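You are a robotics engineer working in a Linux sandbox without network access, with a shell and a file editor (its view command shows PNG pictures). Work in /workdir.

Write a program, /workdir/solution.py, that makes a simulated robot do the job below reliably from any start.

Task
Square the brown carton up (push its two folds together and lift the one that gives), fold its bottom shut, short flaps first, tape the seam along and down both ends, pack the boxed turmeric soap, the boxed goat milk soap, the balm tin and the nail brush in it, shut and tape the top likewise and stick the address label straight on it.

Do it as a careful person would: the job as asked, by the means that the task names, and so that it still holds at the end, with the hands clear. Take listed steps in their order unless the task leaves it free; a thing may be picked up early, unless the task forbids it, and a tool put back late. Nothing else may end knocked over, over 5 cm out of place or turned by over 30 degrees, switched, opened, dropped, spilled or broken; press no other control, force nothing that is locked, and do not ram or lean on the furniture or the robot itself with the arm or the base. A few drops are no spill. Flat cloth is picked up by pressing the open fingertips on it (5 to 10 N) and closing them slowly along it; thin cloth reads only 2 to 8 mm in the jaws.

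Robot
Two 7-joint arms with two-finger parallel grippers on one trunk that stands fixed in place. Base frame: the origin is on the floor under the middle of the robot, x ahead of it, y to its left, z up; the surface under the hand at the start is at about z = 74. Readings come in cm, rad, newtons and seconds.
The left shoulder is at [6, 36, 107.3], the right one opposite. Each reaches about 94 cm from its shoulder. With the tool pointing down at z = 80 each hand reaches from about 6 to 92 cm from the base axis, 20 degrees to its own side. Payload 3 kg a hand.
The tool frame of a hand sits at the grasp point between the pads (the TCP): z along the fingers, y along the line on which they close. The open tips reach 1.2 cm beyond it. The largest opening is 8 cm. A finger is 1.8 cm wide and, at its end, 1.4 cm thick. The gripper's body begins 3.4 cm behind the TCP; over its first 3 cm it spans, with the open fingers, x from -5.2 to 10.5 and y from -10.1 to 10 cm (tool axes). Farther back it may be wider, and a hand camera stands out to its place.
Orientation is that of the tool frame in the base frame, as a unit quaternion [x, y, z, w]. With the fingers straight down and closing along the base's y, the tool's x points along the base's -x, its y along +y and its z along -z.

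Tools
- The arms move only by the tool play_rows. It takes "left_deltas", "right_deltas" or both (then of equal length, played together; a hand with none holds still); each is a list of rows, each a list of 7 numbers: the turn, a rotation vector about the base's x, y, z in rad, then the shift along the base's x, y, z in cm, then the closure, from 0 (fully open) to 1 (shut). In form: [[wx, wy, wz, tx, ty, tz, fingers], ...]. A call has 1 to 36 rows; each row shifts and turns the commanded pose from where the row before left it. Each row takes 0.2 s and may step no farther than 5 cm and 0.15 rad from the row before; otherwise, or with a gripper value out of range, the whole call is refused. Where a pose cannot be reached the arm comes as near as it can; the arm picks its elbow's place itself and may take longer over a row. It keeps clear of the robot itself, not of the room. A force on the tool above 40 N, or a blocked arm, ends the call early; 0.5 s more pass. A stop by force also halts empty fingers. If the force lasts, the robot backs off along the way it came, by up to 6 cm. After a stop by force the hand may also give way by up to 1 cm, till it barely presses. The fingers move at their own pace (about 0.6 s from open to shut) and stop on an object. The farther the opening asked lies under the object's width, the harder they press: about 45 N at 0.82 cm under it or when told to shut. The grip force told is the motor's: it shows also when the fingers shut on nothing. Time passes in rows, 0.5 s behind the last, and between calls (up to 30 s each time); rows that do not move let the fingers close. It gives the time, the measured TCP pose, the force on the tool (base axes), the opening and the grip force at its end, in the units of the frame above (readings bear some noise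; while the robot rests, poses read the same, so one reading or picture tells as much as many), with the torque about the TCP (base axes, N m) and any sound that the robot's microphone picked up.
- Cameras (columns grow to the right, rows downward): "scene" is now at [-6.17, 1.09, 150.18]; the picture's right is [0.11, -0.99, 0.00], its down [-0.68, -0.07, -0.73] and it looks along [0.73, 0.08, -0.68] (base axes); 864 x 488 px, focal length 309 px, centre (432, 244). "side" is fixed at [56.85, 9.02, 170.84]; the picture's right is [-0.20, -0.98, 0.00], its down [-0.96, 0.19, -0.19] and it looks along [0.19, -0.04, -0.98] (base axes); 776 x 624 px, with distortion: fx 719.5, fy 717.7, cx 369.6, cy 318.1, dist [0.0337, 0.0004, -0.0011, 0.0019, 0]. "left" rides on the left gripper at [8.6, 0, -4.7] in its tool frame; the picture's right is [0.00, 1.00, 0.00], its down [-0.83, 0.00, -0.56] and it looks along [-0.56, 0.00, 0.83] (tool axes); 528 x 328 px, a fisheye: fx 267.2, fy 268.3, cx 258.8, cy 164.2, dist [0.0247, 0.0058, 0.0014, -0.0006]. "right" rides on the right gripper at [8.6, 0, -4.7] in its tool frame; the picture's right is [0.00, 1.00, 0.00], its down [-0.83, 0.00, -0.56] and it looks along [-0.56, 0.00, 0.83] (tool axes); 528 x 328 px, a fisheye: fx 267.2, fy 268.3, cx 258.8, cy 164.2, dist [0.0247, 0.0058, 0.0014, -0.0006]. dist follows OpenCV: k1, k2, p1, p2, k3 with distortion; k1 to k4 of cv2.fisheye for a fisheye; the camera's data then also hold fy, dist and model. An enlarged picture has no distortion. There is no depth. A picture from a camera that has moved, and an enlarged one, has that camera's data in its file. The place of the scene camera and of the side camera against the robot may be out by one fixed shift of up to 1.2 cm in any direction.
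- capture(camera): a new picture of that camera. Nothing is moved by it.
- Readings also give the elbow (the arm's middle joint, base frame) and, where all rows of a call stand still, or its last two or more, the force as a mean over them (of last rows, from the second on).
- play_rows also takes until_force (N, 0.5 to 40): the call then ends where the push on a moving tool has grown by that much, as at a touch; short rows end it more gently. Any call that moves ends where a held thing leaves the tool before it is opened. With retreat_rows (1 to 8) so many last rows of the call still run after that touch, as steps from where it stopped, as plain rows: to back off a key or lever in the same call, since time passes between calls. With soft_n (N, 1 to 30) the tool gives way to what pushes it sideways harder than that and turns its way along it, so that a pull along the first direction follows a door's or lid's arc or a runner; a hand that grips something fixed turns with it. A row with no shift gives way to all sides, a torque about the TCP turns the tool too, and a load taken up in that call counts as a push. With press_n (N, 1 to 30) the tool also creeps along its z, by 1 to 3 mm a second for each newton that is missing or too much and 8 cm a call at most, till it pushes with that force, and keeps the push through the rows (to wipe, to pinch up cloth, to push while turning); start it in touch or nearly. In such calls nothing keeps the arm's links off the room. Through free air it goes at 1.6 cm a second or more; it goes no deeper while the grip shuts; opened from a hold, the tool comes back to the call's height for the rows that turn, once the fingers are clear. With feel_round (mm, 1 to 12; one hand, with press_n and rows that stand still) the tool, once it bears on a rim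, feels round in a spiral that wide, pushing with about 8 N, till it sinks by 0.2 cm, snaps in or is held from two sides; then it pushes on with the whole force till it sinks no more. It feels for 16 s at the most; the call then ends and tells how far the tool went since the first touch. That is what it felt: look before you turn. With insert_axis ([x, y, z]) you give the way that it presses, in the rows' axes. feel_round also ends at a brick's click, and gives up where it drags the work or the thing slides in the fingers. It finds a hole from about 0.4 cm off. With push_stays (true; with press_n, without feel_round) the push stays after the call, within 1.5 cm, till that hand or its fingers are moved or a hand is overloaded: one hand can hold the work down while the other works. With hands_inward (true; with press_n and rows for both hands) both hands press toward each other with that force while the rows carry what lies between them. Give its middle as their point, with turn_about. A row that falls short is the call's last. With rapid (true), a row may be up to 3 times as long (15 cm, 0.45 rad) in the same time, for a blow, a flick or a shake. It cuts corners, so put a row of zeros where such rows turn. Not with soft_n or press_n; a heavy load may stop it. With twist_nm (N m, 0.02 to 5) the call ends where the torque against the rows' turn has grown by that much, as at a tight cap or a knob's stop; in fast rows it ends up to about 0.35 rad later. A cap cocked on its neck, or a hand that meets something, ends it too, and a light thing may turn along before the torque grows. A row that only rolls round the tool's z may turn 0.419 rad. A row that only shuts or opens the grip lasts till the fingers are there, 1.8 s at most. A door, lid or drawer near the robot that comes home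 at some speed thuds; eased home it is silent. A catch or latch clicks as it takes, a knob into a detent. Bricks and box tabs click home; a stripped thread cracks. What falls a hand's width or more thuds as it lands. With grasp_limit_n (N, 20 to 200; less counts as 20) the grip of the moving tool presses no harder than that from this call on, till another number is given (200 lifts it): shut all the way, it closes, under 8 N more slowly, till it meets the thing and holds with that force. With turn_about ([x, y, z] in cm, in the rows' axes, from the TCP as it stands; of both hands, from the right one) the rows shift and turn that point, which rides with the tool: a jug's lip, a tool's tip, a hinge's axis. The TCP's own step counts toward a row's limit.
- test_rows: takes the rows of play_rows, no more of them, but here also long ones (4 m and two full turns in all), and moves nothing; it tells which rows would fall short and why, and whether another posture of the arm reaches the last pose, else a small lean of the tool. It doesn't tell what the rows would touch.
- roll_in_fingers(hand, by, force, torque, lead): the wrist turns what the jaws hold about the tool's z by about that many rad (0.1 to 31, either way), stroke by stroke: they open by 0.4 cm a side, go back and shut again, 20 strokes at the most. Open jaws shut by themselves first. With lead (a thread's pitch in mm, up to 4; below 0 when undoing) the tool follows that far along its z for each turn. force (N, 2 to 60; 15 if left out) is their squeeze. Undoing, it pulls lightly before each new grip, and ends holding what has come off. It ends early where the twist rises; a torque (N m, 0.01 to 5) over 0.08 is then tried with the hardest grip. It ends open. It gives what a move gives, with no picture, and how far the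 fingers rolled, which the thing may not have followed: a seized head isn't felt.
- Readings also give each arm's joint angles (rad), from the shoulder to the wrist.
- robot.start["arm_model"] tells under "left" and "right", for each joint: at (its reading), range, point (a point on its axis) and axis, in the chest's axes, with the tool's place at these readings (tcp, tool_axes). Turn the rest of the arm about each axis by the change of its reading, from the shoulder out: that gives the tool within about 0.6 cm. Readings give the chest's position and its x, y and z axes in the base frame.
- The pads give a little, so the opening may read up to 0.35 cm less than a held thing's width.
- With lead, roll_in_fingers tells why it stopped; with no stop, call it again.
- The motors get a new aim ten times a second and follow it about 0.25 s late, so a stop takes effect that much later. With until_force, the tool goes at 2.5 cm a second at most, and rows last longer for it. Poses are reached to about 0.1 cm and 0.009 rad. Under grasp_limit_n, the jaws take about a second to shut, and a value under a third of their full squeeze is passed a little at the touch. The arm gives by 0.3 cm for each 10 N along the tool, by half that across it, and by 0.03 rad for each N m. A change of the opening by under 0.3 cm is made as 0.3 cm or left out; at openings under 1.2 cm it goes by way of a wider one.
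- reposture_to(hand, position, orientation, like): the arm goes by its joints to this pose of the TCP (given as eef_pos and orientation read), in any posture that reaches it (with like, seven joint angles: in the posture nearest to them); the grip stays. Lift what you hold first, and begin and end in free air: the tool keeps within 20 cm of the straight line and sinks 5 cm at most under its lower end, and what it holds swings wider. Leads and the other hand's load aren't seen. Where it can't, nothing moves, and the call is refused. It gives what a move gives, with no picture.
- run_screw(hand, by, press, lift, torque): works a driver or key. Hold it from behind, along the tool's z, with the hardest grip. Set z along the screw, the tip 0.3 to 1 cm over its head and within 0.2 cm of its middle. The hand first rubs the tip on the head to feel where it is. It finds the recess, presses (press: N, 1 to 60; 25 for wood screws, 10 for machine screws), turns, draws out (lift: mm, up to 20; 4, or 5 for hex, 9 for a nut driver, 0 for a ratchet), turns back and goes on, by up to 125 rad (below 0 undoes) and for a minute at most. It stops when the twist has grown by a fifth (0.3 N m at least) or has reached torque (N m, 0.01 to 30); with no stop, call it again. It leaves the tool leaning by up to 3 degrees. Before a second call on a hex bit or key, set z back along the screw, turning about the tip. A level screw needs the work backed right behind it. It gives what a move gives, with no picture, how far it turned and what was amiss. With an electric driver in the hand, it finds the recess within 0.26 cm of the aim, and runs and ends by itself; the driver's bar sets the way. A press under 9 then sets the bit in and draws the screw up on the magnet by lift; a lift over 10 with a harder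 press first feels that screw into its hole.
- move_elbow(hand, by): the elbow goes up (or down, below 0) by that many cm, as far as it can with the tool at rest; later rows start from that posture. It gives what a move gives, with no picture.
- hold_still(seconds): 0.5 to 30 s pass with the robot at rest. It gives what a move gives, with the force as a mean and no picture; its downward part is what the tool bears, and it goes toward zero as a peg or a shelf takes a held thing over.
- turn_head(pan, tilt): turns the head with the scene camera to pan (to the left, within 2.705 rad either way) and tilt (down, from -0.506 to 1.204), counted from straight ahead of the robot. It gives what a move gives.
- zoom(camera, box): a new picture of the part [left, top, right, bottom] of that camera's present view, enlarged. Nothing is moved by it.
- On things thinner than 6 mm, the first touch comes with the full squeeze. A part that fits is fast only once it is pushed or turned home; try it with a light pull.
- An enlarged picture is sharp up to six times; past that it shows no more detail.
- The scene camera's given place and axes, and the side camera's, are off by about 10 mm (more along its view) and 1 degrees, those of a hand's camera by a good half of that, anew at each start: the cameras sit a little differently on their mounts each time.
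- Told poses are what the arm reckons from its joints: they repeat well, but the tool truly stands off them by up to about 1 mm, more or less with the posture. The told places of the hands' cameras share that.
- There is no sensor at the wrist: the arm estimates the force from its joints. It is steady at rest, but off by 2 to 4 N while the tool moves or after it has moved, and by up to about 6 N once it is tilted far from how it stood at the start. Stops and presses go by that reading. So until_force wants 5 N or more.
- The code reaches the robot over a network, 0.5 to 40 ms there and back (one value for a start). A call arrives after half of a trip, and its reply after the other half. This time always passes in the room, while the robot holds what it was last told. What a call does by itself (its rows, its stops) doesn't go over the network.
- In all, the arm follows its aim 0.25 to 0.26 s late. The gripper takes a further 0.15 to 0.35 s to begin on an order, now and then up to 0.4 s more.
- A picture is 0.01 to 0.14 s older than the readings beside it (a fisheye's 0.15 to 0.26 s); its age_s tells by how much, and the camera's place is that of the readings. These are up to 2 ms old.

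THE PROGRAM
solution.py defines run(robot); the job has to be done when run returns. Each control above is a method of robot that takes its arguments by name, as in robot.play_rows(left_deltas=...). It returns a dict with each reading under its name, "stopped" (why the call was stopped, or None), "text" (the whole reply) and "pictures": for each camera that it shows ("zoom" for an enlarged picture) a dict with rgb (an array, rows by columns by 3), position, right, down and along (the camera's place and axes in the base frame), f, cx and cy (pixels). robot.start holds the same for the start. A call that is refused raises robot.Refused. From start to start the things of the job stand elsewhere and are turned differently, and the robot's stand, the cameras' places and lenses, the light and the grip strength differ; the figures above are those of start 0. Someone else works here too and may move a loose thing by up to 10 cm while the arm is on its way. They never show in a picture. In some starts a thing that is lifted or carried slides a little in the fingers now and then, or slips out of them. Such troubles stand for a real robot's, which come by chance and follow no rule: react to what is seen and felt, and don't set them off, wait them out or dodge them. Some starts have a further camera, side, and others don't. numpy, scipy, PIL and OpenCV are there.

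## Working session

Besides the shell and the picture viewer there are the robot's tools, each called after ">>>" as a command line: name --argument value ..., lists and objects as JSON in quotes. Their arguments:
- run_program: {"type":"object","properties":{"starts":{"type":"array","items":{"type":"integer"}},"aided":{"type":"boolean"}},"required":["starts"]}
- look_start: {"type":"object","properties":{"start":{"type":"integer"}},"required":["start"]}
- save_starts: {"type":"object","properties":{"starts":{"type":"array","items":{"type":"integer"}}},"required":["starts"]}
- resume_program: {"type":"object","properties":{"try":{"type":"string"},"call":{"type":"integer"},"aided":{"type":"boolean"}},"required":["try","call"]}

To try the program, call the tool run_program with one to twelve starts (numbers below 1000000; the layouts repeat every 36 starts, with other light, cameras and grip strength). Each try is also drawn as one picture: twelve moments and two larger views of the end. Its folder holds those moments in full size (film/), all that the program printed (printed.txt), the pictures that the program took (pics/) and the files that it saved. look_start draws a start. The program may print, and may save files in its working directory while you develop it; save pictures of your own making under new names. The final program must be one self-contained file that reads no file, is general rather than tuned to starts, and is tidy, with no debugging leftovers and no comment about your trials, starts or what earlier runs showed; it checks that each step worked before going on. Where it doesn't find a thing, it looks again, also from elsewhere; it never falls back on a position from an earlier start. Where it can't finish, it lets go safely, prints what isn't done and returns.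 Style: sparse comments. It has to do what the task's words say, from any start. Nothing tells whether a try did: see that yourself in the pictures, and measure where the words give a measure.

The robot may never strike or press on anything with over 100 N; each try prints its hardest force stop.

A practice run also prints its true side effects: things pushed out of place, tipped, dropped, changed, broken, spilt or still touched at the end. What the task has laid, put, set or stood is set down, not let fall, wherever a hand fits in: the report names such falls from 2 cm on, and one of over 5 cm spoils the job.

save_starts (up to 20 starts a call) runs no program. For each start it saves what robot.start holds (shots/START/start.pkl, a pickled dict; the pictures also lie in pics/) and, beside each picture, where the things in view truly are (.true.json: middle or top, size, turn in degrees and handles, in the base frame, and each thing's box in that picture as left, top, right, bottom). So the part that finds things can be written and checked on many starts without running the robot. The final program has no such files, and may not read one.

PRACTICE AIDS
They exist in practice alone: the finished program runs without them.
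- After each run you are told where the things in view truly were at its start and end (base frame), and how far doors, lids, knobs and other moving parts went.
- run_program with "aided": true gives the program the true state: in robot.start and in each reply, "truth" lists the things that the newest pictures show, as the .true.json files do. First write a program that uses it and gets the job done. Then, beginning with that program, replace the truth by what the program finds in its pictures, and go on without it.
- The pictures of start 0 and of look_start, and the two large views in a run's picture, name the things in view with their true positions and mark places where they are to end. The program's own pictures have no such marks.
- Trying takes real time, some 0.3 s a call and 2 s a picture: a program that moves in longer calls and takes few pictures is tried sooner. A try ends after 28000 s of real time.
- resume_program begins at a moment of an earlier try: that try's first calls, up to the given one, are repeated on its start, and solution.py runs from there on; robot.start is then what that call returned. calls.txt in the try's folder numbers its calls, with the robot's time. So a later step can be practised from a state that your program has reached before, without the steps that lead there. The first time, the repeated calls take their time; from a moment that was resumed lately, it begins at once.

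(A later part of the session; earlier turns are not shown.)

```bash
cd /workdir && cat src/a_base.py src/b_vision.py src/c_robot.py
```

```text
"""Erects a carton, tapes its bottom, packs it, tapes its top and labels it (cm, degrees, newtons)."""
import collections
import contextlib
import itertools

import cv2
import numpy as np
from scipy.spatial.transform import Rotation

X, Y, Z = np.eye(3)
HANDS = ('left', 'right')
SIDE = {'left': 1, 'right': -1}
TABLE, MAT = 74.0, 74.5
TIP = 1.2
CAMERA = np.array([8.6, 0, -4.7])
CAMERA_AXIS = np.array([-0.562, 0, 0.827])


class Failed(Exception):
    pass


def vec(*values):
    return np.array(values, float)


def unit(v):
    return np.asarray(v, float) / np.linalg.norm(v)


def sin(deg):
    return np.sin(np.radians(deg))


def cos(deg):
    return np.cos(np.radians(deg))


def heading(deg):
    return vec(cos(deg), sin(deg), 0)


def rot(axis, deg):
    return Rotation.from_rotvec(unit(axis) * np.radians(deg)).as_matrix()


def at_height(p, z):
    return vec(p[0], p[1], z)


def wrap(deg, period=360):
    return (deg + period / 2) % period - period / 2


def frame(z, x):
    """Tool axes with the fingers along z and the camera towards x."""
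    z = unit(z)
    x = unit(x - z * (z @ x))
    return np.column_stack([x, np.cross(z, x), z])


def tilted(d, tilt=0):
    """Fingers down, camera towards d, the camera's side raised by tilt."""
    return frame(d * sin(tilt) - Z * cos(tilt), d * cos(tilt) + Z * sin(tilt))


def viewing(target, d, tilt, distance):
    """Tool pose whose camera has the target in the middle of its picture."""
    R = tilted(d, tilt)
    return target - R @ (CAMERA + distance * CAMERA_AXIS), R, 0


def both(poses):
    return {h: [pose[h] for pose in poses] for h in HANDS}


# ---------------------------------------------------------------- vision

FOCAL, WIDE, HIGH = 267.0, 720, 400
MIDDLE = np.array([WIDE / 2, HIGH / 2])
CORNERS = np.array(list(itertools.product((0, 1), repeat=3)), float)


def ramp(x, low, high):
    return np.clip((x - low) / (high - low), 0, 1)


TONES = {
    'brown': lambda r, b, light: ramp(r - b, 0.15, 0.5) * ramp(r, -0.1, 0.1),
    'cream': lambda r, b, light: ramp(r - b, 0.0, 0.35) * ramp(r, -0.15, 0.0) * ramp(b + 2 * r, -0.4, -0.2),
    'green': lambda r, b, light: ramp(-r, 0.1, 0.4),
    'red': lambda r, b, light: ramp(r, 0.3, 0.65),
    'yellow': lambda r, b, light: ramp(-b - r, 0.2, 0.6) * ramp(r, -0.1, 0.0),
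    'white': lambda r, b, light: light - 2 * np.maximum(np.abs(r) - 0.12, 0) - 2 * np.maximum(np.abs(b) - 0.15, 0),
}


class Eye:
    """A hand camera: its lens, its colour cast and the error of its mount."""

    def __init__(self, shot):
        x, y = (np.mgrid[:HIGH, :WIDE][::-1] - MIDDLE[:, None, None]) / FOCAL
        r = np.maximum(np.hypot(x, y), 1e-9)
        t = np.arctan(r)
        scale = t * np.polyval([*shot['dist'][::-1], 1], t * t) / r
        self.u = (shot['cx'] + shot['f'] * x * scale).astype(np.float32)
        self.v = (shot['cy'] + shot['fy'] * y * scale).astype(np.float32)
        rows, columns = shot['rgb'].shape[:2]
        self.inside = (self.u > 1) & (self.u < columns - 2) & (self.v > 1) & (self.v < rows - 2)
        self.mount = np.zeros(6)
        self.cast = None


class View:
    """One picture of a hand camera, freed of distortion and colour cast."""

    def __init__(self, eye, shot, opening):
        self.eye = eye
        self.told = np.array(shot['position']), np.column_stack([shot[k] for k in ('right', 'down', 'along')])
        self.rgb = cv2.remap(shot['rgb'].astype(np.float32), eye.u, eye.v, cv2.INTER_LINEAR)
        logs = np.log(cv2.GaussianBlur(self.rgb, (0, 0), 0.8) + 8)
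        chroma = logs[..., ::2] - logs[..., 1:2]
        self.valid = eye.inside & ~self.fingers(opening)
        if eye.cast is None:
            eye.cast = np.median(chroma[self.valid & (np.abs(chroma).max(2) < 0.25)], axis=0)
        self.channels = (*np.moveaxis(chroma - eye.cast, 2, 0), logs[..., 1])
        self.tones = {}

    @staticmethod
    def fingers(opening):
        axes = np.column_stack([Y, np.cross(CAMERA_AXIS, Y), CAMERA_AXIS])
        mask = np.zeros((HIGH, WIDE), np.uint8)
        for s in (1, -1):
            finger = vec(-1.7, s * (opening / 2 - 0.6), -2) + CORNERS * vec(3.4, s * 3.2, 3.9)
            q = (finger - CAMERA) @ axes
            cv2.fillConvexPoly(mask, cv2.convexHull((MIDDLE + FOCAL * q[:, :2] / q[:, 2:]).astype(np.int32)), 1)
        return mask > 0

    def tone(self, name):
        if name not in self.tones:
            self.tones[name] = TONES[name](*self.channels).astype(np.float32)
        return self.tones[name]

    def project(self, points):
        p, R = self.told
        mount = self.eye.mount
        q = (points - p - R @ mount[:3]) @ R @ Rotation.from_rotvec(np.radians(mount[3:])).as_matrix()
        return MIDDLE + FOCAL * q[..., :2] / np.maximum(q[..., 2:], 1.0)

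    def sample(self, image, pixels):
        """Values of an image at these pixels, NaN where nothing can be seen."""
        pixels = pixels.astype(np.float32)
        image = np.where(self.valid, image, np.nan).astype(np.float32)
        return cv2.remap(image, pixels[..., 0], pixels[..., 1], cv2.INTER_LINEAR, borderValue=np.nan)

    def mask(self, solids):
        mask = np.zeros((HIGH, WIDE), np.uint8)
        for solid in solids:
            cv2.fillConvexPoly(mask, cv2.convexHull((16 * self.project(solid)).astype(np.int32)), 1, shift=4)
        return mask

    def outline(self, solids):
        """Points on the silhouette of convex solids: corner numbers, shares between them, pixels, normals."""
        parts, first = [], 0
        for solid in solids:
            q = self.project(solid)
            hull = cv2.convexHull(q.astype(np.float32), returnPoints=False)[:, 0]
            for i, j in zip(hull, np.roll(hull, -1)):
                step = q[j] - q[i]
                length = np.linalg.norm(step)
                if length < 2:
                    continue
                count = int(min(length, 600) / 5) + 1
                t = (np.arange(count) + 0.5) / count
                normal = vec(step[1], -step[0]) / length
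                parts.append(np.column_stack([np.full(count, first + i), np.full(count, first + j), t,
                                              q[i] + t[:, None] * step, np.tile(normal, (count, 1))]))
            first += len(solid)
        rows = np.vstack(parts or [np.zeros((1, 7))])
        beyond = rows[:, 3:5] + np.array([2.0, 4.0])[:, None, None] * rows[:, 5:7]
        rows = rows[(self.sample(self.mask(solids), beyond) < 0.3).all(0)]
        return rows[:, :2].astype(int), rows[:, 2:3], rows[:, 3:5], rows[:, 5:7]

    def edge_offsets(self, tone, pixels, normals, reach):
        """How far along each normal the tone ends, and how clearly."""
        steps = np.arange(-reach - 3, reach + 4)
        profile = self.sample(self.tone(tone), pixels[:, None] + steps[:, None] * normals[:, None])
        windows = np.lib.stride_tricks.sliding_window_view(profile, 7, axis=1)
        drop = np.nan_to_num(windows @ vec(0.25, 0.35, 0.4, 0, -0.4, -0.35, -0.25))
        best = np.argmax(drop * (1 - 0.4 * np.abs(steps[3:-3]) / reach), axis=1)
        offset = best - reach
        for _ in range(2):
            across = (pixels[:, None] + (offset[:, None] + np.arange(-3, 4))[..., None] * normals[:, None]).astype(np.float32)
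            change = np.diff(cv2.remap(self.rgb, across[..., 0], across[..., 1], cv2.INTER_LINEAR), axis=1)
            slope = np.maximum((change * change.sum(1, keepdims=True)).sum(2), 0) ** 2 + 1e-9
            offset = offset + slope @ (np.arange(6) - 2.5) / slope.sum(1)
        return offset, drop[np.arange(len(best)), best]


def block(origin, a, b, c):
    return origin + CORNERS @ np.array([a, b, c])


def slab(pose, length, width, low, high):
    a, b = heading(pose[2]) * length, heading(pose[2] + 90) * width
    return block(at_height(pose, low) - (a + b) / 2, a, b, (high - low) * Z)


def disc(centre, radius, low, high):
    return np.array([at_height(centre + radius * heading(a), z) for a in range(0, 360, 15) for z in (low, high)])


def fit(model, guess, spread, views, tone, reaches=(20, 12, 7, 4, 3), eye=None):
    """Moves the model's outline onto the edges of a tone. Gives its parameters and the share that matched.

    With an eye, that camera's mount is estimated as well."""
    count = len(guess)
    prior = np.r_[guess, np.zeros(6 if eye else 0)].astype(float)
    spread = np.r_[spread, [0.6] * (6 if eye else 0)]
    x = np.r_[guess, eye.mount if eye else []].astype(float)

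    def corners(x):
        if eye:
            eye.mount = x[count:]
        return model(x[:count])

    def misfit(x):
        points = np.vstack(corners(x))
        errors = []
        for view, ends, t, edge, normals in found:
            q = view.project(points)
            errors.append(((q[ends[:, 0]] * (1 - t) + q[ends[:, 1]] * t - edge) * normals).sum(1))
        return np.concatenate(errors)

    for reach in reaches:
        solids, found, clear = corners(x), [], []
        for view in views:
            ends, t, pixels, normals = view.outline(solids)
            if len(pixels):
                offset, drop = view.edge_offsets(tone, pixels, normals, reach)
                found.append((view, ends, t, pixels + offset[:, None] * normals, normals))
                clear.append(drop > 0.25)
        if not found:
            return x[:count], 0.0
        clear = np.concatenate(clear)
        for scale in (reach / 2, reach / 3, reach / 4):
            error = misfit(x)
            J = np.column_stack([(misfit(x + d) - error) / 0.01 for d in 0.01 * np.eye(len(x))])
            weight = clear / (1 + (error / scale) ** 2) / (4 * scale) ** 2
            x = x - np.linalg.solve(J.T @ (weight[:, None] * J) + np.diag(spread ** -2.0),
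                                    J.T @ (weight * error) + (x - prior) / spread ** 2)
    return x[:count], float(np.mean(clear & (np.abs(misfit(x)) < 2)))


def plan_view(views, tone, heights, middle, radius, cell):
    """The least of a tone that any view shows above each place at these heights; also gives the places."""
    steps = np.arange(-radius, radius, cell)
    places = np.stack(np.broadcast_arrays(middle[0] + steps[:, None], middle[1] + steps, 0.0), -1)
    layers = [view.sample(view.tone(tone), view.project(places + z * Z)) for view in views for z in heights]
    return np.fmin.reduce(layers), places


def rectangle(length, width):
    """Points round a rectangle, each with its outward normal."""
    shares = np.linspace(-0.38, 0.38, 5)
    return np.array([row for s in (1, -1) for t in shares
                     for row in ([s * length / 2, t * width, s, 0], [t * length, s * width / 2, 0, s])])


def circle(radius):
    return np.array([[radius * cos(a), radius * sin(a), cos(a), sin(a)] for a in range(0, 360, 18)])


def spot(views, tone, shape, heights, middle, radius, yaws=range(-90, 90, 4), gap=0.5):
    """Where a tone best fills a shape and ends at its rim: pose, and the share of the rim that agrees."""
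    cell = gap / 2
    margin = int((np.linalg.norm(shape[:, :2], axis=1).max() + gap) / cell) + 2
    plan, places = plan_view(views, tone, heights, middle, radius + margin * cell, cell)
    size = len(plan) - 2 * margin
    best = None, -1
    for yaw in yaws:
        turned = shape.reshape(-1, 2, 2) @ rot(Z, -yaw)[:2, :2]
        score = 0
        for point, normal in turned:
            inner, outer = (plan[i:i + size, j:j + size] for i, j in
                            (np.rint((point + s * gap * normal) / cell).astype(int) + margin for s in (-1, 1)))
            contrast = np.nan_to_num(inner - outer, nan=0.1)
            score = score + np.clip(contrast, -0.3, 0.3) / 0.3 + 0.02 * contrast
        i, j = np.unravel_index(np.argmax(score), score.shape)
        if score[i, j] / len(shape) > best[1]:
            best = vec(*places[i + margin, j + margin, :2], yaw), score[i, j] / len(shape)
    return best
# ---------------------------------------------------------------- motion

def attitude(h, R):
    """A hand's lean from the vertical and the heading of its camera, unwrapped to the wrist's range (rad)."""
    axis = np.cross(-Z, R[:, 2])
    lean = axis / np.sinc(np.arccos(np.clip(-R[2, 2], -1, 1)) / np.pi)
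    x = Rotation.from_rotvec(-lean).apply(R[:, 0])
    middle = 130 - 60 * SIDE[h] * R[1, 2]
    return np.r_[lean, np.radians(wrap(SIDE[h] * np.degrees(np.arctan2(x[1], x[0])) - middle) + middle)]


def axes(h, attitude):
    return Rotation.from_rotvec(attitude[:3]).as_matrix() @ tilted(heading(SIDE[h] * np.degrees(attitude[3])))


class Arms:
    """Drives both hands through waypoints (position, axes, closure) and keeps the commanded poses."""

    def __init__(self, robot):
        self.robot, self.reply = robot, robot.start
        self.pose, self.eyes, self.heard = {}, {}, set()
        for h in HANDS:
            self.pose[h] = (*self.measured(h), 1 - min(self.opening(h), 8) / 8)

    def measured(self, h):
        return np.array(self.reply[h + '_eef_pos']), Rotation.from_quat(self.reply[h + '_orientation']).as_matrix()

    def opening(self, h):
        return self.reply[h + '_width']

    def force(self, h):
        return np.array(self.reply[h + '_force'])

    def torque(self, h):
        return np.array(self.reply[h + '_ft_torque'])

    def resync(self):
        self.pose = {h: (*self.measured(h), self.pose[h][2]) for h in HANDS}

    def go(self, left=None, right=None, speed=3.0, turn=0.148, **options):
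        """Speed and turn are per row. A waypoint may leave parts out. False if the move was cut short."""
        paths = {h: [path] if isinstance(path, tuple) else path
                 for h, path in zip(HANDS, (left, right)) if path is not None}
        now = {h: self.pose[h] for h in paths}
        steps = []
        for i in range(max(map(len, paths.values()))):
            goal, begin, change = {}, {}, {}
            for h, path in paths.items():
                given = path[min(i, len(path) - 1)] + (None, None)
                goal[h] = tuple(old if new is None else new for old, new in zip(now[h], given))
                begin[h] = attitude(h, now[h][1])
                change[h] = attitude(h, goal[h][1]) - begin[h]
            need = max(max(np.linalg.norm(goal[h][0] - now[h][0]) / speed,
                           (np.linalg.norm(change[h][:3]) + abs(change[h][3])) / turn) for h in paths)
            count = max(1, int(np.ceil(need - 1e-6)))
            for share in np.arange(1, count + 1) / count:
                steps.append({h: (now[h][0] + share * (goal[h][0] - now[h][0]),
                                  axes(h, begin[h] + share * change[h]), goal[h][2]) for h in paths})
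            now = goal
        swinging = 'left' in paths and speed >= 2
        while steps:
            count = int(np.clip((47 - self.reply['left_elbow'][1]) / 2, 3, 36)) if swinging else 36
            if not self.play(steps[:count], options):
                return False
            if swinging and self.reply['left_elbow'][1] > 41:
                self.raise_elbow()
            steps = steps[count:]
        return True

    def play(self, steps, options):
        rows = {h + '_deltas': [] for h in steps[0]}
        for step in steps:
            for h, (p, R, closure) in step.items():
                spin = Rotation.from_matrix(R @ self.pose[h][1].T).as_rotvec()
                rows[h + '_deltas'].append([float(x) for x in (*spin, *(p - self.pose[h][0]), closure)])
                self.pose[h] = p, R, closure
        self.reply = self.robot.play_rows(**rows, **options)
        for line in self.reply['text'].splitlines():
            if line.startswith('heard:'):
                self.heard.update(sound.strip() for sound in line[6:].split(','))
        stop = self.reply['stopped'] or ''
        if not stop and 'out of reach' not in self.reply['text']:
            return True
        self.resync()
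        if 'passed its limit' in stop or 'blocked' in stop:
            raise Failed('a hand met something in its way')
        return False

    def rise(self, z, *hands):
        low = {h: (at_height(self.pose[h][0], z),) for h in hands or HANDS if self.pose[h][0][2] < z - 0.5}
        if low:
            self.go(**low)

    def reposture(self, h, p, R, like):
        self.reply = self.robot.reposture_to(hand=h, position=p.tolist(), like=like,
                                             orientation=Rotation.from_matrix(R).as_quat().tolist())
        self.resync()

    def raise_elbow(self):
        """Keeps the left elbow off the wall beside the table."""
        self.reply = self.robot.move_elbow(hand='left', by=15)

    def grip(self, h, closure, **options):
        return self.go(**{h: (None, None, closure)}, **options)

    def release(self, h, closure):
        self.go(**{h: [(None, None, closure)] * 5})

    def holds(self, h, width):
        return abs(self.opening(h) - width) < 0.45

    def wait(self, seconds):
        self.reply = self.robot.hold_still(seconds=seconds)

    def look(self, *hands):
        self.wait(0.5)
        views = []
        for h in hands:
            shot = self.robot.capture(camera=h)['pictures'][h]
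            if h not in self.eyes:
                self.eyes[h] = Eye(shot)
            views.append(View(self.eyes[h], shot, self.opening(h)))
        return views
```

```bash
cd /workdir && cat src/d_models.py src/e_job.py
```

```text
# ---------------------------------------------------------------- the things

LONG, SHORT, TALL, FLAP, CARD = 22.0, 15.0, 9.6, 7.6, 0.35
BOTTOM_UP, UPRIGHT = TABLE + TALL / 2 + FLAP, TABLE + TALL / 2 + 0.2
MATS = {'left': (24, 19), 'right': (33, 19)}
LABEL, FEEDER, HANDLE = (11.4, 7.6), 81.5, 2.2
FINE = (8, 5, 3, 3)


def carton_solids(middle, a, b, c, angle, *ends):
    """Walls round the axis c, the long ones along a. Each end gives its flaps' inward angles (+a, -a, +b, -b)."""
    d = b * sin(angle) - a * cos(angle)
    n = a * sin(angle) + b * cos(angle)
    walls = [(s * LONG / 2 * a, SHORT * d, s * n, TALL / 2 - CARD) for s in (1, -1)]
    walls += [(s * SHORT / 2 * d, LONG * a, s * b, TALL / 2) for s in (1, -1)]
    solids = []
    for i, (centre, along, out, hinge) in enumerate(walls):
        solids.append(block(middle + centre - along / 2 - hinge * c, along, CARD * out, 2 * hinge * c))
        for s, flaps in zip((1, -1), ends):
            reach, face = s * c * cos(flaps[i]) - out * sin(flaps[i]), out * cos(flaps[i]) + s * c * sin(flaps[i])
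            root = middle + centre - 0.49 * along + s * hinge * c + CARD / 2 * (out - face)
            solids.append(block(root, 0.98 * along, FLAP * reach, CARD * face))
    return solids


def lying_solids(x):
    """From the middle of the lowest wall, the heading of the sleeve's axis and the opening angle."""
    c, a = heading(x[2]), heading(x[2] + 90)
    middle = at_height(x, TABLE + CARD) + SHORT / 2 * (Z * sin(x[3]) - a * cos(x[3]))
    return carton_solids(middle, a, Z, c, x[3], [0] * 4, [0] * 4)


def standing_solids(x, height):
    """From the middle, the heading of the long walls, the corner angle and the upper flaps' angles."""
    lower = [0 if height == BOTTOM_UP else 90] * 4
    return carton_solids(at_height(x, height), heading(x[2]), heading(x[2] + 90), Z, x[3], x[4:8], lower)


def gun_solids(x):
    """The red parts, from the grip point on the handle."""
    p, a, b = at_height(x, 0), heading(x[2]), heading(x[2] + 90)
    return [slab([*(p - 4.6 * a)[:2], x[2]], 12.9, 2.16, 76.2, 78.8), disc(p + 7.8 * a + 2.7 * b, 3.8, 80, 80.06)]


def in_hand(corners, slip, p, R):
    """A solid between the fingers, slid along the tool's x and z and turned about its y."""
    return [p + (corners @ rot(Y, slip[2]).T + vec(slip[0], 0, slip[1])) @ R.T]


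def allowing_for(slip, p, R):
    """The pose that puts a thing which has slid in the fingers where this pose would have put it."""
    R = R @ rot(Y, -slip[2])
    return p - R @ vec(slip[0], 0, slip[1]), R


Good = collections.namedtuple('Good', 'tone width height depth shape solids')
GOODS = {
    'turmeric soap': Good('yellow', 5.6, 2.6, 0.6, rectangle(8, 5.6), lambda x: [slab(x, 8, 5.6, x[3], x[3] + 2.6)]),
    'goat milk soap': Good('white', 5.6, 2.6, 0.6, rectangle(8, 5.6), lambda x: [slab(x, 8, 5.6, x[3], x[3] + 2.6)]),
    'balm tin': Good('white', 5.3, 2.6, 0.2, circle(2.3), lambda x: [disc(at_height(x, 0), 2.33, x[3] + 2.6, x[3] + 2.62)]),
    'nail brush': Good('cream', 3.6, 2.9, 0.6, rectangle(9, 3.4),
                       lambda x: [slab(x, 9.1, 3.5, x[3], x[3] + 1.3), slab(x, 8.4, 3.1, x[3] + 1.3, x[3] + 2.9)]),
}


def best_fit(model, guesses, spread, views, tone, reaches=(20, 12, 7, 4, 3)):
    """The first guess that leads to a good fit, or else the best of them."""
    best = None, -1
    for guess in guesses:
        best = max(best, fit(model, guess, spread, views, tone, reaches), key=lambda result: result[1])
        if best[1] > 0.8:
            break
    return best


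def locate_lying(views, middle, angles):
    """The carton on its side, opened by about one of these angles."""
    def guesses():
        for angle in angles:
            yield [*middle, angle]
        for angle in angles:
            over = SHORT * cos(angle)
            pose, _ = spot(views, 'brown', rectangle(24.4, LONG + over), [TABLE + 0.6 + 0.7 * SHORT * sin(angle)],
                           middle, 20, range(-60, 61, 4), 1.2)
            yield [*(pose[:2] + over / 2 * heading(pose[2] + 90)[:2]), pose[2], angle]
    return best_fit(lying_solids, guesses(), (2, 2, 6, 12), views, 'brown')


def locate_standing(views, guesses, height):
    def best(guesses):
        return max((fit(lambda x: standing_solids(x, height), guess, (2, 2, 6, 2, 20, 20, 20, 20), views, 'brown')
                    for guess in guesses), key=lambda result: result[1])

    x, share = best(guesses)
    if share > 0.8:
        return x, share
    pose, _ = spot(views, 'brown', rectangle(LONG + 1, SHORT + 1), [TABLE + 0.5, height + 4], x, 14, gap=1.2)
    others = [x + change * vec(0, 0, 0, 0, 1, 1, 1, 1) for change in (-20, 20)]
    others += [np.r_[place, guess[3:]] for place in (x[:3], pose) for guess in guesses]
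    return max((x, share), best(others), key=lambda result: result[1])


def locate_gun(views, middle, radius):
    core, _ = spot(views, 'red', circle(3.8), [80], middle, radius, [0])
    guesses = [[*(core - 7.8 * heading(a) - 2.7 * heading(a + 90))[:2], a] for a in range(-90, 91, 5)]
    bars = np.array([at_height(x, 78.8) + np.linspace(-10, 1, 12)[:, None] * heading(x[2]) for x in guesses])
    filled = np.nansum([view.sample(view.tone('red'), view.project(bars)) for view in views], (0, 2))
    return fit(gun_solids, guesses[np.argmax(filled)], (1, 1, 6), views, 'red', (12, 7, 4, 3))


def locate_held_gun(views, p, R):
    handle = block(vec(-1.85, -1.08, -1.3), 12.9 * X, 2.16 * Y, 2.6 * Z)
    return best_fit(lambda x: in_hand(handle, x, p, R), ([0, 0, 0], [-1, 0, 0], [0, 0, 15]), (1, 1, 10), views, 'red')


def locate_good(name, views, middle, radius):
    """Place and heading of one of the goods, and the height that it stands on."""
    good = GOODS[name]
    heights = [MAT + good.height] + [MAT + 0.5] * (good.tone == 'cream')
    pose, share = spot(views, good.tone, good.shape, heights, middle, radius, range(0, 180, 6))
    x, matched = fit(good.solids, [*pose, MAT], (0.6, 0.6, 6, 0.3), views, good.tone, FINE)
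    return x, min(share, matched + 0.3)


def locate_label(views, middle, radius, height=FEEDER):
    pose, share = spot(views, 'white', rectangle(*LABEL), [height], middle, radius, range(-72, 73, 4))
    x, matched = fit(lambda x: [slab(x, *LABEL, x[3] - 0.02, x[3])], [*pose, height], (1, 1, 5, 0.1), views, 'white', FINE)
    return x, min(share, matched + 0.3)


def locate_held_label(views, p, R):
    """Its slip in the fingers, and by how much it droops."""
    sheet = block(vec(-LABEL[1] / 2, 0, -0.8), LABEL[1] * X, 0.02 * Y, LABEL[0] * Z)
    guesses = [[0, 0, twist, droop] for twist in (0, 10, -10) for droop in (0, 12, -12)]
    return best_fit(lambda x: in_hand(sheet @ rot(X, x[3]).T, x, p, R), guesses, (0.3, 0.7, 8, 10), views, 'white')


def taped(views, box, along, down):
    """Whether tape shows at these places on the carton's middle line: redder, or shinier, than the card on both sides."""
    points = np.array([[[box.top(a, across, -d) for across in band] for band in ((-1, 0, 1), (3.6, 4.4, 5.2), (-3.6, -4.4, -5.2))]
                       for a, d in np.broadcast(along, down)])
    contrast = np.zeros(len(points))
    for view in views:
        r, b, light = view.channels
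        for image in (r - b, light):
            bands = view.sample(image, view.project(points.reshape(-1, 3, 3))).mean(1).reshape(-1, 3)
            contrast = np.fmax(contrast, bands[:, 0] - np.fmax(bands[:, 1], bands[:, 2]))
    return np.mean(contrast > 0.12) > 0.85


def table_edge(views):
    """The front edge's x: the line in the table's plane where all views see a step in brightness."""
    xs = np.arange(44, 62, 0.2)
    places = np.stack(np.broadcast_arrays(xs[:, None], np.arange(-40, 40.0), TABLE), -1)
    steps = []
    for view in views:
        pixels = view.project(places)
        light = view.sample(view.channels[2], pixels)
        plain = view.sample(view.tone('green') + view.tone('brown'), pixels) < 0.3
        steps.append(np.where(plain[3:] & plain[:-3], np.minimum(np.abs(light[3:] - light[:-3]), 0.3), np.nan))
    return xs[np.argmax(np.nansum(steps, (0, 2)) / (np.isfinite(steps).sum((0, 2)) + 20))] + 0.3


class Carton:
    """The standing carton: u points along it, away from the robot, and v to the left."""

    def __init__(self, x, height):
        self.x, self.height = np.array(x, float), height
        self.middle, self.u, self.v = at_height(x, height), heading(x[2]), heading(x[2] + 90)
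        self.short_flaps, self.long_flaps = self.x[4:6], self.x[6:8]

    def top(self, along=0, across=0, up=0):
        return self.middle + along * self.u + across * self.v + (TALL / 2 + 0.2 + up) * Z


def clearance(pose, obstacles):
    """Least gap between a hand and upright blocks (pose, length, width, top)."""
    p, R, closure = pose
    out = 4 * (1 - closure) + 1.4
    points = [(x, s * y, z) for s in (1, -1) for x in (-0.9, 0.9) for y, z in ((out, TIP), (out + 1, -2))]
    points += [(x, y, z) for x in (-3.1, 3.1) for y in np.linspace(-10.2, 10.2, 11) for z in (-3.7, -10)]
    points += [(x, y, -4.5) for x in (-5.2, 8, 10.5) for y in (-2.2, 0, 2.2)]
    points = p + np.array(points) @ R.T
    gaps = []
    for x, length, width, top in obstacles:
        local = (points - at_height(x, top)) @ rot(Z, x[2])
        gaps.append(np.max([np.abs(local[:, 0]) - length / 2, np.abs(local[:, 1]) - width / 2, local[:, 2]], 0).min())
    return min(gaps)


# ---------------------------------------------------------------- the job

SEEN = 0.6
ASIDE = 3.75
PARKED = {h: (vec(54, 36 * SIDE[h], 104), tilted(-X), 0) for h in HANDS}
PACKING = (('turmeric soap', -2.5, 74.7, 25), ('goat milk soap', -2.5, 77.3, 22), ('balm tin', 4, 74.9, 15), ('nail brush', -2.2, 79.8, 15))
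LEVEL_POSTURE = [0.78, 0.6, 0.06, 2.48, -2.31, 1.66, 0.4]


class Job:
    def __init__(self, robot):
        self.arms = Arms(robot)
        self.mats, self.goods, self.taken, self.packed = {}, {}, {}, set()
        self.edge = self.lying = self.box = self.feeder = self.slip = self.views = None

    def attempt(self, step):
        """Does a step; after a mishap it lets go, looks at the carton again and takes the step up anew."""
        for tries in range(3):
            try:
                if tries and self.box:
                    self.find_box()
                elif tries and self.lying is not None and self.lying[3] > 12:
                    self.view_end(self.lying[3], 90, 55, 25)
                return step()
            except (Failed, self.arms.robot.Refused) as error:
                trouble = error
                self.let_go()
        raise Failed(trouble)

    def let_go(self):
        """Frees both hands, raises them and puts back what they have taken."""
        arms = self.arms
        arms.resync()
        top = self.box.top()[2] if self.box else TABLE + 10
        for h in sorted(HANDS, key=lambda h: h not in self.taken):
            with contextlib.suppress(Failed):
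                p, R, closure = arms.pose[h]
                if h not in self.taken:
                    arms.release(h, min(closure, 0.6))
                    arms.go(**{h: (p - 5 * R[:, 2],)}, speed=1)
                arms.rise(top + (24 if h in self.taken else 17), h)
        for h in list(self.taken):
            with contextlib.suppress(Failed):
                self.put_back(h)

    # ---- looking

    def search(self, what, stations, locate):
        """Looks from one station after the other till the thing is made out."""
        for station in stations:
            self.arms.go(**station)
            self.views = self.arms.look(*station)
            found, share = locate(self.views)
            if share > SEEN:
                return found
        raise Failed(f'the {what} cannot be seen')

    def search_with(self, h, what, middle, yaw, locate):
        stations = [{h: viewing(middle + shift * X, heading(SIDE[h] * (yaw + turn)), tilt, distance)}
                    for shift, turn, tilt, distance in ((0, 0, 22, 27), (-3, -35, 10, 36), (3, 20, 15, 38))]
        return self.search(what, stations, lambda views: locate(views, middle, 20))

    def find_lying(self, *angles):
        middle = at_height(self.lying, TABLE + 1) - 6 * Y + 8 * sin(angles[0]) * (Y + Z)
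        stations = [{h: viewing(middle + 8 * SIDE[h] * Y, heading(yaw * SIDE[h]), 10, distance)[:2] + (1,) for h in HANDS}
                    for yaw, distance in ((110, 34), (85, 38), (135, 38))]
        self.lying = self.search('carton', stations, lambda views: locate_lying(views, self.lying[:3], angles))
        return self.lying

    def find_box(self, expected=(None,) * 4, hands=HANDS):
        """Renews the standing carton's place. Each flap stands at its expected angle or still as it did."""
        box = self.box
        options = [[old] if new is None else [new, old] for new, old in zip(expected, box.x[4:])]
        guesses = [np.r_[box.x[:4], flaps] for flaps in itertools.product(*options)]
        middle = at_height(box.middle, max(box.height, UPRIGHT + 3))
        stations = [{h: viewing(middle, rot(Z, turn * SIDE[h]) @ box.v * SIDE[h], 0, distance)[:2] + (1,) for h in hands}
                    for turn, distance in ((0, 31), (20, 36), (-20, 36))]
        self.box = Carton(self.search('carton', stations, lambda views: locate_standing(views, guesses, box.height)), box.height)
        return self.box

    def view_end(self, *angles):
        middle = at_height(self.lying, TABLE + 7)
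        stations = [{'left': viewing(middle, heading(yaw), tilt, distance)[:2] + (1,)}
                    for yaw, tilt, distance in ((100, 0, 36), (125, 0, 38), (70, 5, 38))]
        angles += (angles[0] - 15, angles[0] + 12)
        self.lying = self.search('carton', stations, lambda views: locate_lying(views, self.lying[:3], angles))

    def survey(self):
        """Measures how each hand camera sits, from views of the mat on its side, and finds the table's edge."""
        arms, views = self.arms, {h: [] for h in HANDS}
        for h, size in MATS.items():
            def locate(seen):
                views[h] += seen
                return spot(seen, 'green', rectangle(*size), [MAT], vec(70, 32 * SIDE[h]), 18, gap=1.2)
            stations = [{h: (vec(x, y * SIDE[h], z), tilted(-X, 10), 0)} for x, y, z in ((56, 30, 106), (62, 24, 110), (52, 38, 110))]
            self.mats[h] = self.search('mat', stations, locate)
        for yaw, tilt, distance, forward, outward in ((265, 5, 33, 0, 0), (180, 25, 26, 0, -13), (95, 5, 33, 0, -2),
                                                      (95, 20, 25, -11, 0), (30, 25, 30, 0, 0), (150, 20, 24, 0, 0)):
            arms.go(**{h: viewing(at_height(self.mats[h], MAT) + vec(forward, outward * SIDE[h], 0),
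                                  heading(yaw * SIDE[h]), tilt, distance) for h in HANDS}, speed=4)
            for h, view in zip(HANDS, arms.look(*HANDS)):
                views[h].append(view)
        for h, size in MATS.items():
            self.mats[h], share = fit(lambda x: [slab(x, *size, TABLE, MAT)], self.mats[h], (2, 2, 8), views[h], 'green',
                                      (20, 14, 9, 5, 3, 3), arms.eyes[h])
            if share < 0.5:
                raise Failed('the views of the mat do not agree')
        self.edge = table_edge(views['left'] + views['right'])
        self.lying = vec(self.edge + 16, (self.mats['left'][1] + self.mats['right'][1]) / 2 + 5, 0, 0)

    # ---- squaring up

    def slide_to_edge(self):
        """Drags the flat carton between the mats, its near flaps beyond the table's edge."""
        arms, mat = self.arms, self.mats['left']
        x, slope = self.edge + 9.1, np.tan(np.radians(wrap(mat[2], 90)))
        goal = vec(x, mat[1] - 12 * np.hypot(1, slope) + (x - mat[0]) * slope - 4 * abs(slope) - 14, 0, 0)

        def tips(pose, up):
            a, p = heading(pose[2] + 90), at_height(pose, TABLE + up)
            return {'left': (p + 5 * a + 2 * Z, tilted(a), 1), 'right': (p - 15 * a + 2.45 * Z, tilted(-a), 1)}

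        for _ in range(5):
            pose = self.find_lying(2)
            if (np.abs(pose - goal)[:3] < (0.8, 0.8, 3)).all() or pose[3] > 12:
                return
            arms.go(**tips(pose, 8))
            seen, share = fit(lying_solids, pose, (2, 2, 6, 1), arms.look(*HANDS), 'brown')
            if share > 0.5 and np.linalg.norm(seen[:2] - pose[:2]) < 1.5:
                arms.go(**tips(pose, 0.7), speed=1.5)
                arms.go(**tips(pose, -0.9), speed=0.4)
                arms.go(**tips(goal, -0.9), speed=0.7, turn=0.04)
                self.lying = goal
            arms.rise(TABLE + 8)
        raise Failed('the flat carton does not slide to the edge')

    def open_folds(self):
        """Pushes the two folds together and lifts the right one, which gives."""
        arms = self.arms
        for squeeze in (1.3, 1.5, 1.7, 1.7):
            self.slide_to_edge()
            middle, c, a = at_height(self.lying, TABLE), heading(self.lying[2]), heading(self.lying[2] + 90)

            def left(push, up=0):
                R = rot(c, -8) @ tilted(a)
                return middle + (11 - push) * a + (0.28 + up) * Z - R @ vec(-0.9, 0, TIP), R, 0.4

            def right(push, up=0, lean=8):
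                R = rot(c, lean) @ tilted(-a)
                return middle - (26 - push) * a + (0.82 + up) * Z - R @ vec(-0.9, 0, TIP), R, 0.4

            def arc(angle, push=0):
                return right(SHORT * (1 - cos(angle)) + push, SHORT * sin(angle) - 0.12)

            if self.lying[3] < 12:
                arms.go([left(-0.9, 3), left(-0.9, 0.5), left(-0.9)], [right(-1, up, -8) for up in (3, 0.3, -0.2)], speed=2)
                arms.go(left(-0.6), right(-0.6), speed=1)
                arms.go([left(0.4), left(0.5), left(squeeze)], [right(0.4), right(0.5, 1.5), right(squeeze, 1.5)], speed=0.3)
                arms.go(left(0.1), arc(8, 0.4), speed=0.5)
                arms.go(right=[arc(angle) for angle in range(12, 53, 4)], speed=1.1)
                arms.wait(6)
                arms.go(right=[arc(angle) for angle in range(48, 19, -4)] + [arc(18, -2)], speed=1.1)
                arms.go(left(-0.7, 2), right(-2.3, 8), speed=1.5)
                arms.rise(TABLE + 18)
            if self.find_lying(22, 35, 10, 2)[3] > 12:
                return
        raise Failed('the carton does not open')

    def square(self):
        """Bends the walls past the right angle, by a near flap, till they rest square."""
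        arms, peak = self.arms, 135
        arms.reposture('right', vec(self.edge - 7, self.lying[1] - 16, TABLE + 20), frame(X, heading(-90) * cos(60) + Z * sin(60)), LEVEL_POSTURE)
        for _ in range(6):
            middle, c, a = at_height(self.lying, TABLE), heading(self.lying[2]), heading(self.lying[2] + 90)
            angle = self.lying[3]
            if abs(angle - 90) < 1.8:
                return

            def pinch(angle, back=0, aside=0, closure=1):
                wall, out = Z * sin(angle) - a * cos(angle), a * sin(angle) + Z * cos(angle)
                p = middle + (aside - LONG / 2) * a + CARD * Z + 4 * wall - CARD / 2 * out - (11.2 + back) * c
                return p, frame(c, wall), closure

            p, R, _ = pinch(angle, 5)
            arms.go(PARKED['left'], [(at_height(p, max(p[2], TABLE + 10)), R, 0.65), (p,)])
            arms.go(right=pinch(angle, closure=0.65), speed=1)
            arms.grip('right', 1)
            held = arms.opening('right') > 0.08
            if held:
                if angle > 70:
                    peak = min(peak + 1.4 * (90 - angle), 150) if angle < 90 else 90 - 40 - 1.4 * (angle - 90)
                arms.go(right=[pinch(x) for x in np.linspace(angle, peak, int(abs(peak - angle) / 6) + 2)], turn=0.12)
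                arms.wait(12)
                arms.go(right=[pinch(x) for x in np.linspace(peak, 90, 8)] + [pinch(90, 0, -3 * (angle < 70))], speed=1, turn=0.1)
                self.lying = self.lying - np.r_[3 * (angle < 70) * a[:2], 0, 0]
            p, R, _ = arms.pose['right']
            arms.release('right', 0.6)
            arms.go(right=(p - 5 * c,))
            self.view_end(90 if held else angle)
        raise Failed('the carton does not stay square')

    def stand_up(self):
        """Takes the uppermost near flap and sets the sleeve on its far end."""
        if self.box:
            return
        arms = self.arms
        goal = vec(self.edge + 12.4, -4, BOTTOM_UP - 0.1)
        for _ in range(3):
            middle, c, a = at_height(self.lying, TABLE), heading(self.lying[2]), heading(self.lying[2] + 90)
            shear = -SHORT * cos(self.lying[3]) * a
            p, R, centre = middle + shear - 11 * c + 15.5 * Z, frame(c, -a), middle + shear / 2 + 7.85 * Z
            arms.go(PARKED['left'], (p - 4.5 * c, R, 0.5))
            arms.go(right=(p,), speed=1.2)
            arms.grip('right', 1)

            def carry(place, share):
                turned = rot(Z, (-108 - self.lying[2]) * share ** 2) @ rot(a, 90 * share)
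                return place + turned @ (p - centre), turned @ R

            if arms.opening('right') > 0.08:
                arms.go(right=carry(centre + 3 * Z, 0), speed=1)
            if arms.opening('right') > 0.08:
                break
            arms.release('right', 0.4)
            arms.go(right=(arms.pose['right'][0] - 5 * c,))
            self.view_end(90)
        else:
            raise Failed('the carton cannot be lifted')
        path = [carry(centre + (goal - centre) * s + (3 + 5 * np.sin(np.pi * s)) * Z, s) for s in np.linspace(0, 1, 13)[1:]]
        arms.go(right=path, speed=2, turn=0.14)
        self.box = Carton([*goal[:2], -18, 180 - self.lying[3], 0, 0, 0, 0], BOTTOM_UP)
        arms.go(right=[carry(goal + up * Z, 1) for up in (1.2, 0.1)], speed=0.7)
        arms.release('right', 0.5)
        arms.rise(BOTTOM_UP + 19)
        self.find_box()

    # ---- flaps

    def over_short_flaps(self, inward, up):
        """Each hand's outer fingertip at a short flap, from its hinge: the left hand's near, the right hand's far."""
        box, poses = self.box, {}
        for h, lean in (('left', 18), ('right', 0)):
            n = SIDE[h] * box.u
            turned = rot(np.cross(Z, n), -lean)
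            tip = box.top(0, 0, up - 0.55) + (inward - 11.2) * n
            poses[h] = tip + turned @ (TIP * Z - 4 * n), turned @ tilted(SIDE[h] * box.v), 0
        return poses

    def outside_long_flaps(self, angle, reach, slope=38, gap=1.35):
        """Both hands' fingertips beside the long flaps when these are folded in by an angle."""
        box, poses = self.box, {}
        for h in HANDS:
            out = SIDE[h] * box.v
            R = frame(-out * cos(slope) - Z * sin(slope), out * sin(slope) - Z * cos(slope))
            tip = box.top(-2, 0, reach * cos(angle) + gap * sin(angle) - 0.2) + (7.67 - reach * sin(angle) + gap * cos(angle)) * out
            poses[h] = tip - 0.3 * R[:, 2], R, 0.4
        return poses

    def circle_round(self, *poses):
        """Takes both hands between the carton's sides and its ends without their meeting."""
        box, arms = self.box, self.arms
        wide = {h: (box.top(-9 * SIDE[h], 13 * SIDE[h], 14), tilted(SIDE[h] * box.v)) for h in HANDS}
        arms.go(**both([wide, *poses]))

    def draw_in(self, side):
        """Tips the far (1) or near (-1) short flap inward, with a fingertip on its edge."""
        arms, box = self.arms, self.box

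        def on_edge(angle, reach=7.25):
            return box.top(side * (11.2 - 7.5 * sin(angle)), 0, reach * cos(angle) - 0.55 + TIP), tilted(-box.v), 1

        start = box.short_flaps[int(side < 0)]
        p, R, _ = on_edge(start)
        arms.go((box.top(-8, 22, 16),), [(at_height(p, box.height + 17), R, 1), on_edge(start, 9)])
        arms.go(right=[on_edge(angle) for angle in (*np.linspace(start, 30, 7), 40, 50, 60, 68)], speed=0.6)
        arms.wait(1)
        arms.rise(box.height + 17)
        self.find_box((38, None)[::side] + (None, None))

    def crease_short_flaps(self):
        """Presses both flaps well past the level, so that they spring back to it."""
        arms, over = self.arms, self.over_short_flaps
        self.circle_round(over(1.6, 10))
        arms.go(**over(1.6, 7.5))
        path = ((1.7, 5.4), (2.7, 4.4), (2.8, 2), (2.6, 0), (2.2, -2), (1.6, -3.8))
        arms.go(**both([over(*point) for point in path]), speed=0.6)
        arms.wait(4)
        arms.go(**both([over(2.2, -1), over(2.2, 10)]), speed=1.5)
        self.circle_round()
        self.box.short_flaps[:] = 85
        self.find_box()

    def fold_short_flaps(self):
        for _ in range(8):
            far, near = self.box.short_flaps
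            if min(far, near) > 55:
                return
            if min(far, near) < 22:
                self.draw_in(-1 if near < 22 else 1)
            else:
                self.crease_short_flaps()
        raise Failed('the short flaps do not fold')

    def fold_long_flaps(self):
        arms, beside = self.arms, self.outside_long_flaps
        for _ in range(3):
            arms.raise_elbow()
            if min(self.box.long_flaps) < -15:
                arms.go(**beside(0, 12, 80, 9.5))
                arms.raise_elbow()
                arms.go(**beside(0, 2.5, 80, 9.5), speed=2)
                arms.go(**both([beside(0, 2.8, 80, 6), beside(0, 4.5, 70, 3.4), beside(0, 5.5, 50, 1.9), beside(0, 5.5)]), speed=0.6)
            else:
                arms.go(**beside(0, 11, gap=10))
                arms.raise_elbow()
                arms.go(**beside(0, 5.5, gap=2.5))
            path = ((15, 5.5), (30, 5.2), (50, 4.5), (70, 4), (80, 3.6), (94, 3.6))
            arms.go(**both([beside(*point) for point in path]), speed=0.5)
            arms.wait(4)
            arms.go(**both([beside(60, 4.5), beside(30, 5, gap=3), beside(20, 7, gap=8)]), speed=1.5)
            if min(self.find_box((None, None, 50, 50)).long_flaps) > 35:
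                return
        raise Failed('the long flaps do not fold')

    def spread_flaps(self):
        """Bends the upper flaps outward, to make room for a hand."""
        arms, box = self.arms, self.box
        self.circle_round(self.over_short_flaps(3, 11))
        arms.go(**self.over_short_flaps(2.6, 6.2), speed=2)
        arms.go(**both([self.over_short_flaps(1.4, 6.2), self.over_short_flaps(-1.6, 5)]), speed=0.6)
        arms.wait(2)
        arms.go(**both([self.over_short_flaps(1.4, 6.2), self.over_short_flaps(2.6, 12)]), speed=1.5)
        self.circle_round()

        def inside(angle, reach, gap):
            poses = self.outside_long_flaps(-angle, reach, 85, -gap)
            return {h: (p + 2 * box.u - 0.2 * R[:, 2], R, 0.6) for h, (p, R, _) in poses.items()}

        for _ in range(3):
            arms.go(**both([inside(0, 12, 2.2), inside(0, 6.3, 2.2)]), speed=2)
            path = [inside(angle, 6, 1.1) for angle in (5, 20, 40, 60)] + [inside(angle, 5.6, 1) for angle in (80, 100)]
            arms.go(**both(path), speed=0.7)
            arms.wait(4)
            arms.go(**both([inside(70, 5.6, 1.5), inside(45, 6, 2), inside(20, 14, 2)]), speed=1.2)
            box = self.find_box((None, None, -55, -55))
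            if max(box.long_flaps) < -40:
                return
        raise Failed('the long flaps do not stay open')

    def turn_over(self):
        """Clasps the carton between both hands and rolls it onto its bottom in two quarter turns."""
        arms, box = self.arms, self.box

        def clasp(middle, pitch, half, slope=9):
            down = box.u * sin(pitch) - Z * cos(pitch)
            poses = {}
            for h in HANDS:
                out = SIDE[h] * box.v
                R = frame(down * sin(slope) - out * cos(slope), -out * sin(slope) - down * cos(slope))
                poses[h] = middle + half * out - R @ vec(0.9, 0, TIP), R, 0.55
            return poses

        corners = np.array([(along, up) for along in (-11.35, 11.35) for up in (7.4, -10)])
        middle = at_height(box.middle, TABLE + 10)
        arms.raise_elbow()
        arms.go(**clasp(middle + 12 * Z, 20, 15))
        arms.raise_elbow()
        for pitch, begin, goal in ((48, 0, vec(self.edge + 10, -3, 0)), (62, 90, vec(self.edge + 13, -4, 0))):
            arms.go(**clasp(middle, pitch, 9.2))
            arms.go(**clasp(middle, pitch, 7.55), speed=0.3)
            path = []
            for share in np.linspace(0, 1, 10):
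                lowest = (corners @ vec(-sin(begin + 90 * share), cos(begin + 90 * share))).min()
                place = at_height(middle + (goal - middle) * share, TABLE - lowest + 1.5)
                path.append(clasp(place, pitch - 90 * share, 7.55))
            arms.go(**both(path), speed=1.2, turn=0.1)
            middle = place - 1.5 * Z
            arms.go(**both([clasp(middle, pitch - 90, half) for half in (7.55, 9.2)]), speed=0.4)
        arms.go(**both([clasp(middle + 5 * Z, -20, 12), clasp(middle + 20 * Z, 0, 18, 40)]))
        self.box = Carton([*middle[:2], box.x[2], 180 - box.x[3], 0, 0, 0, 0], UPRIGHT)
        self.find_box()
```

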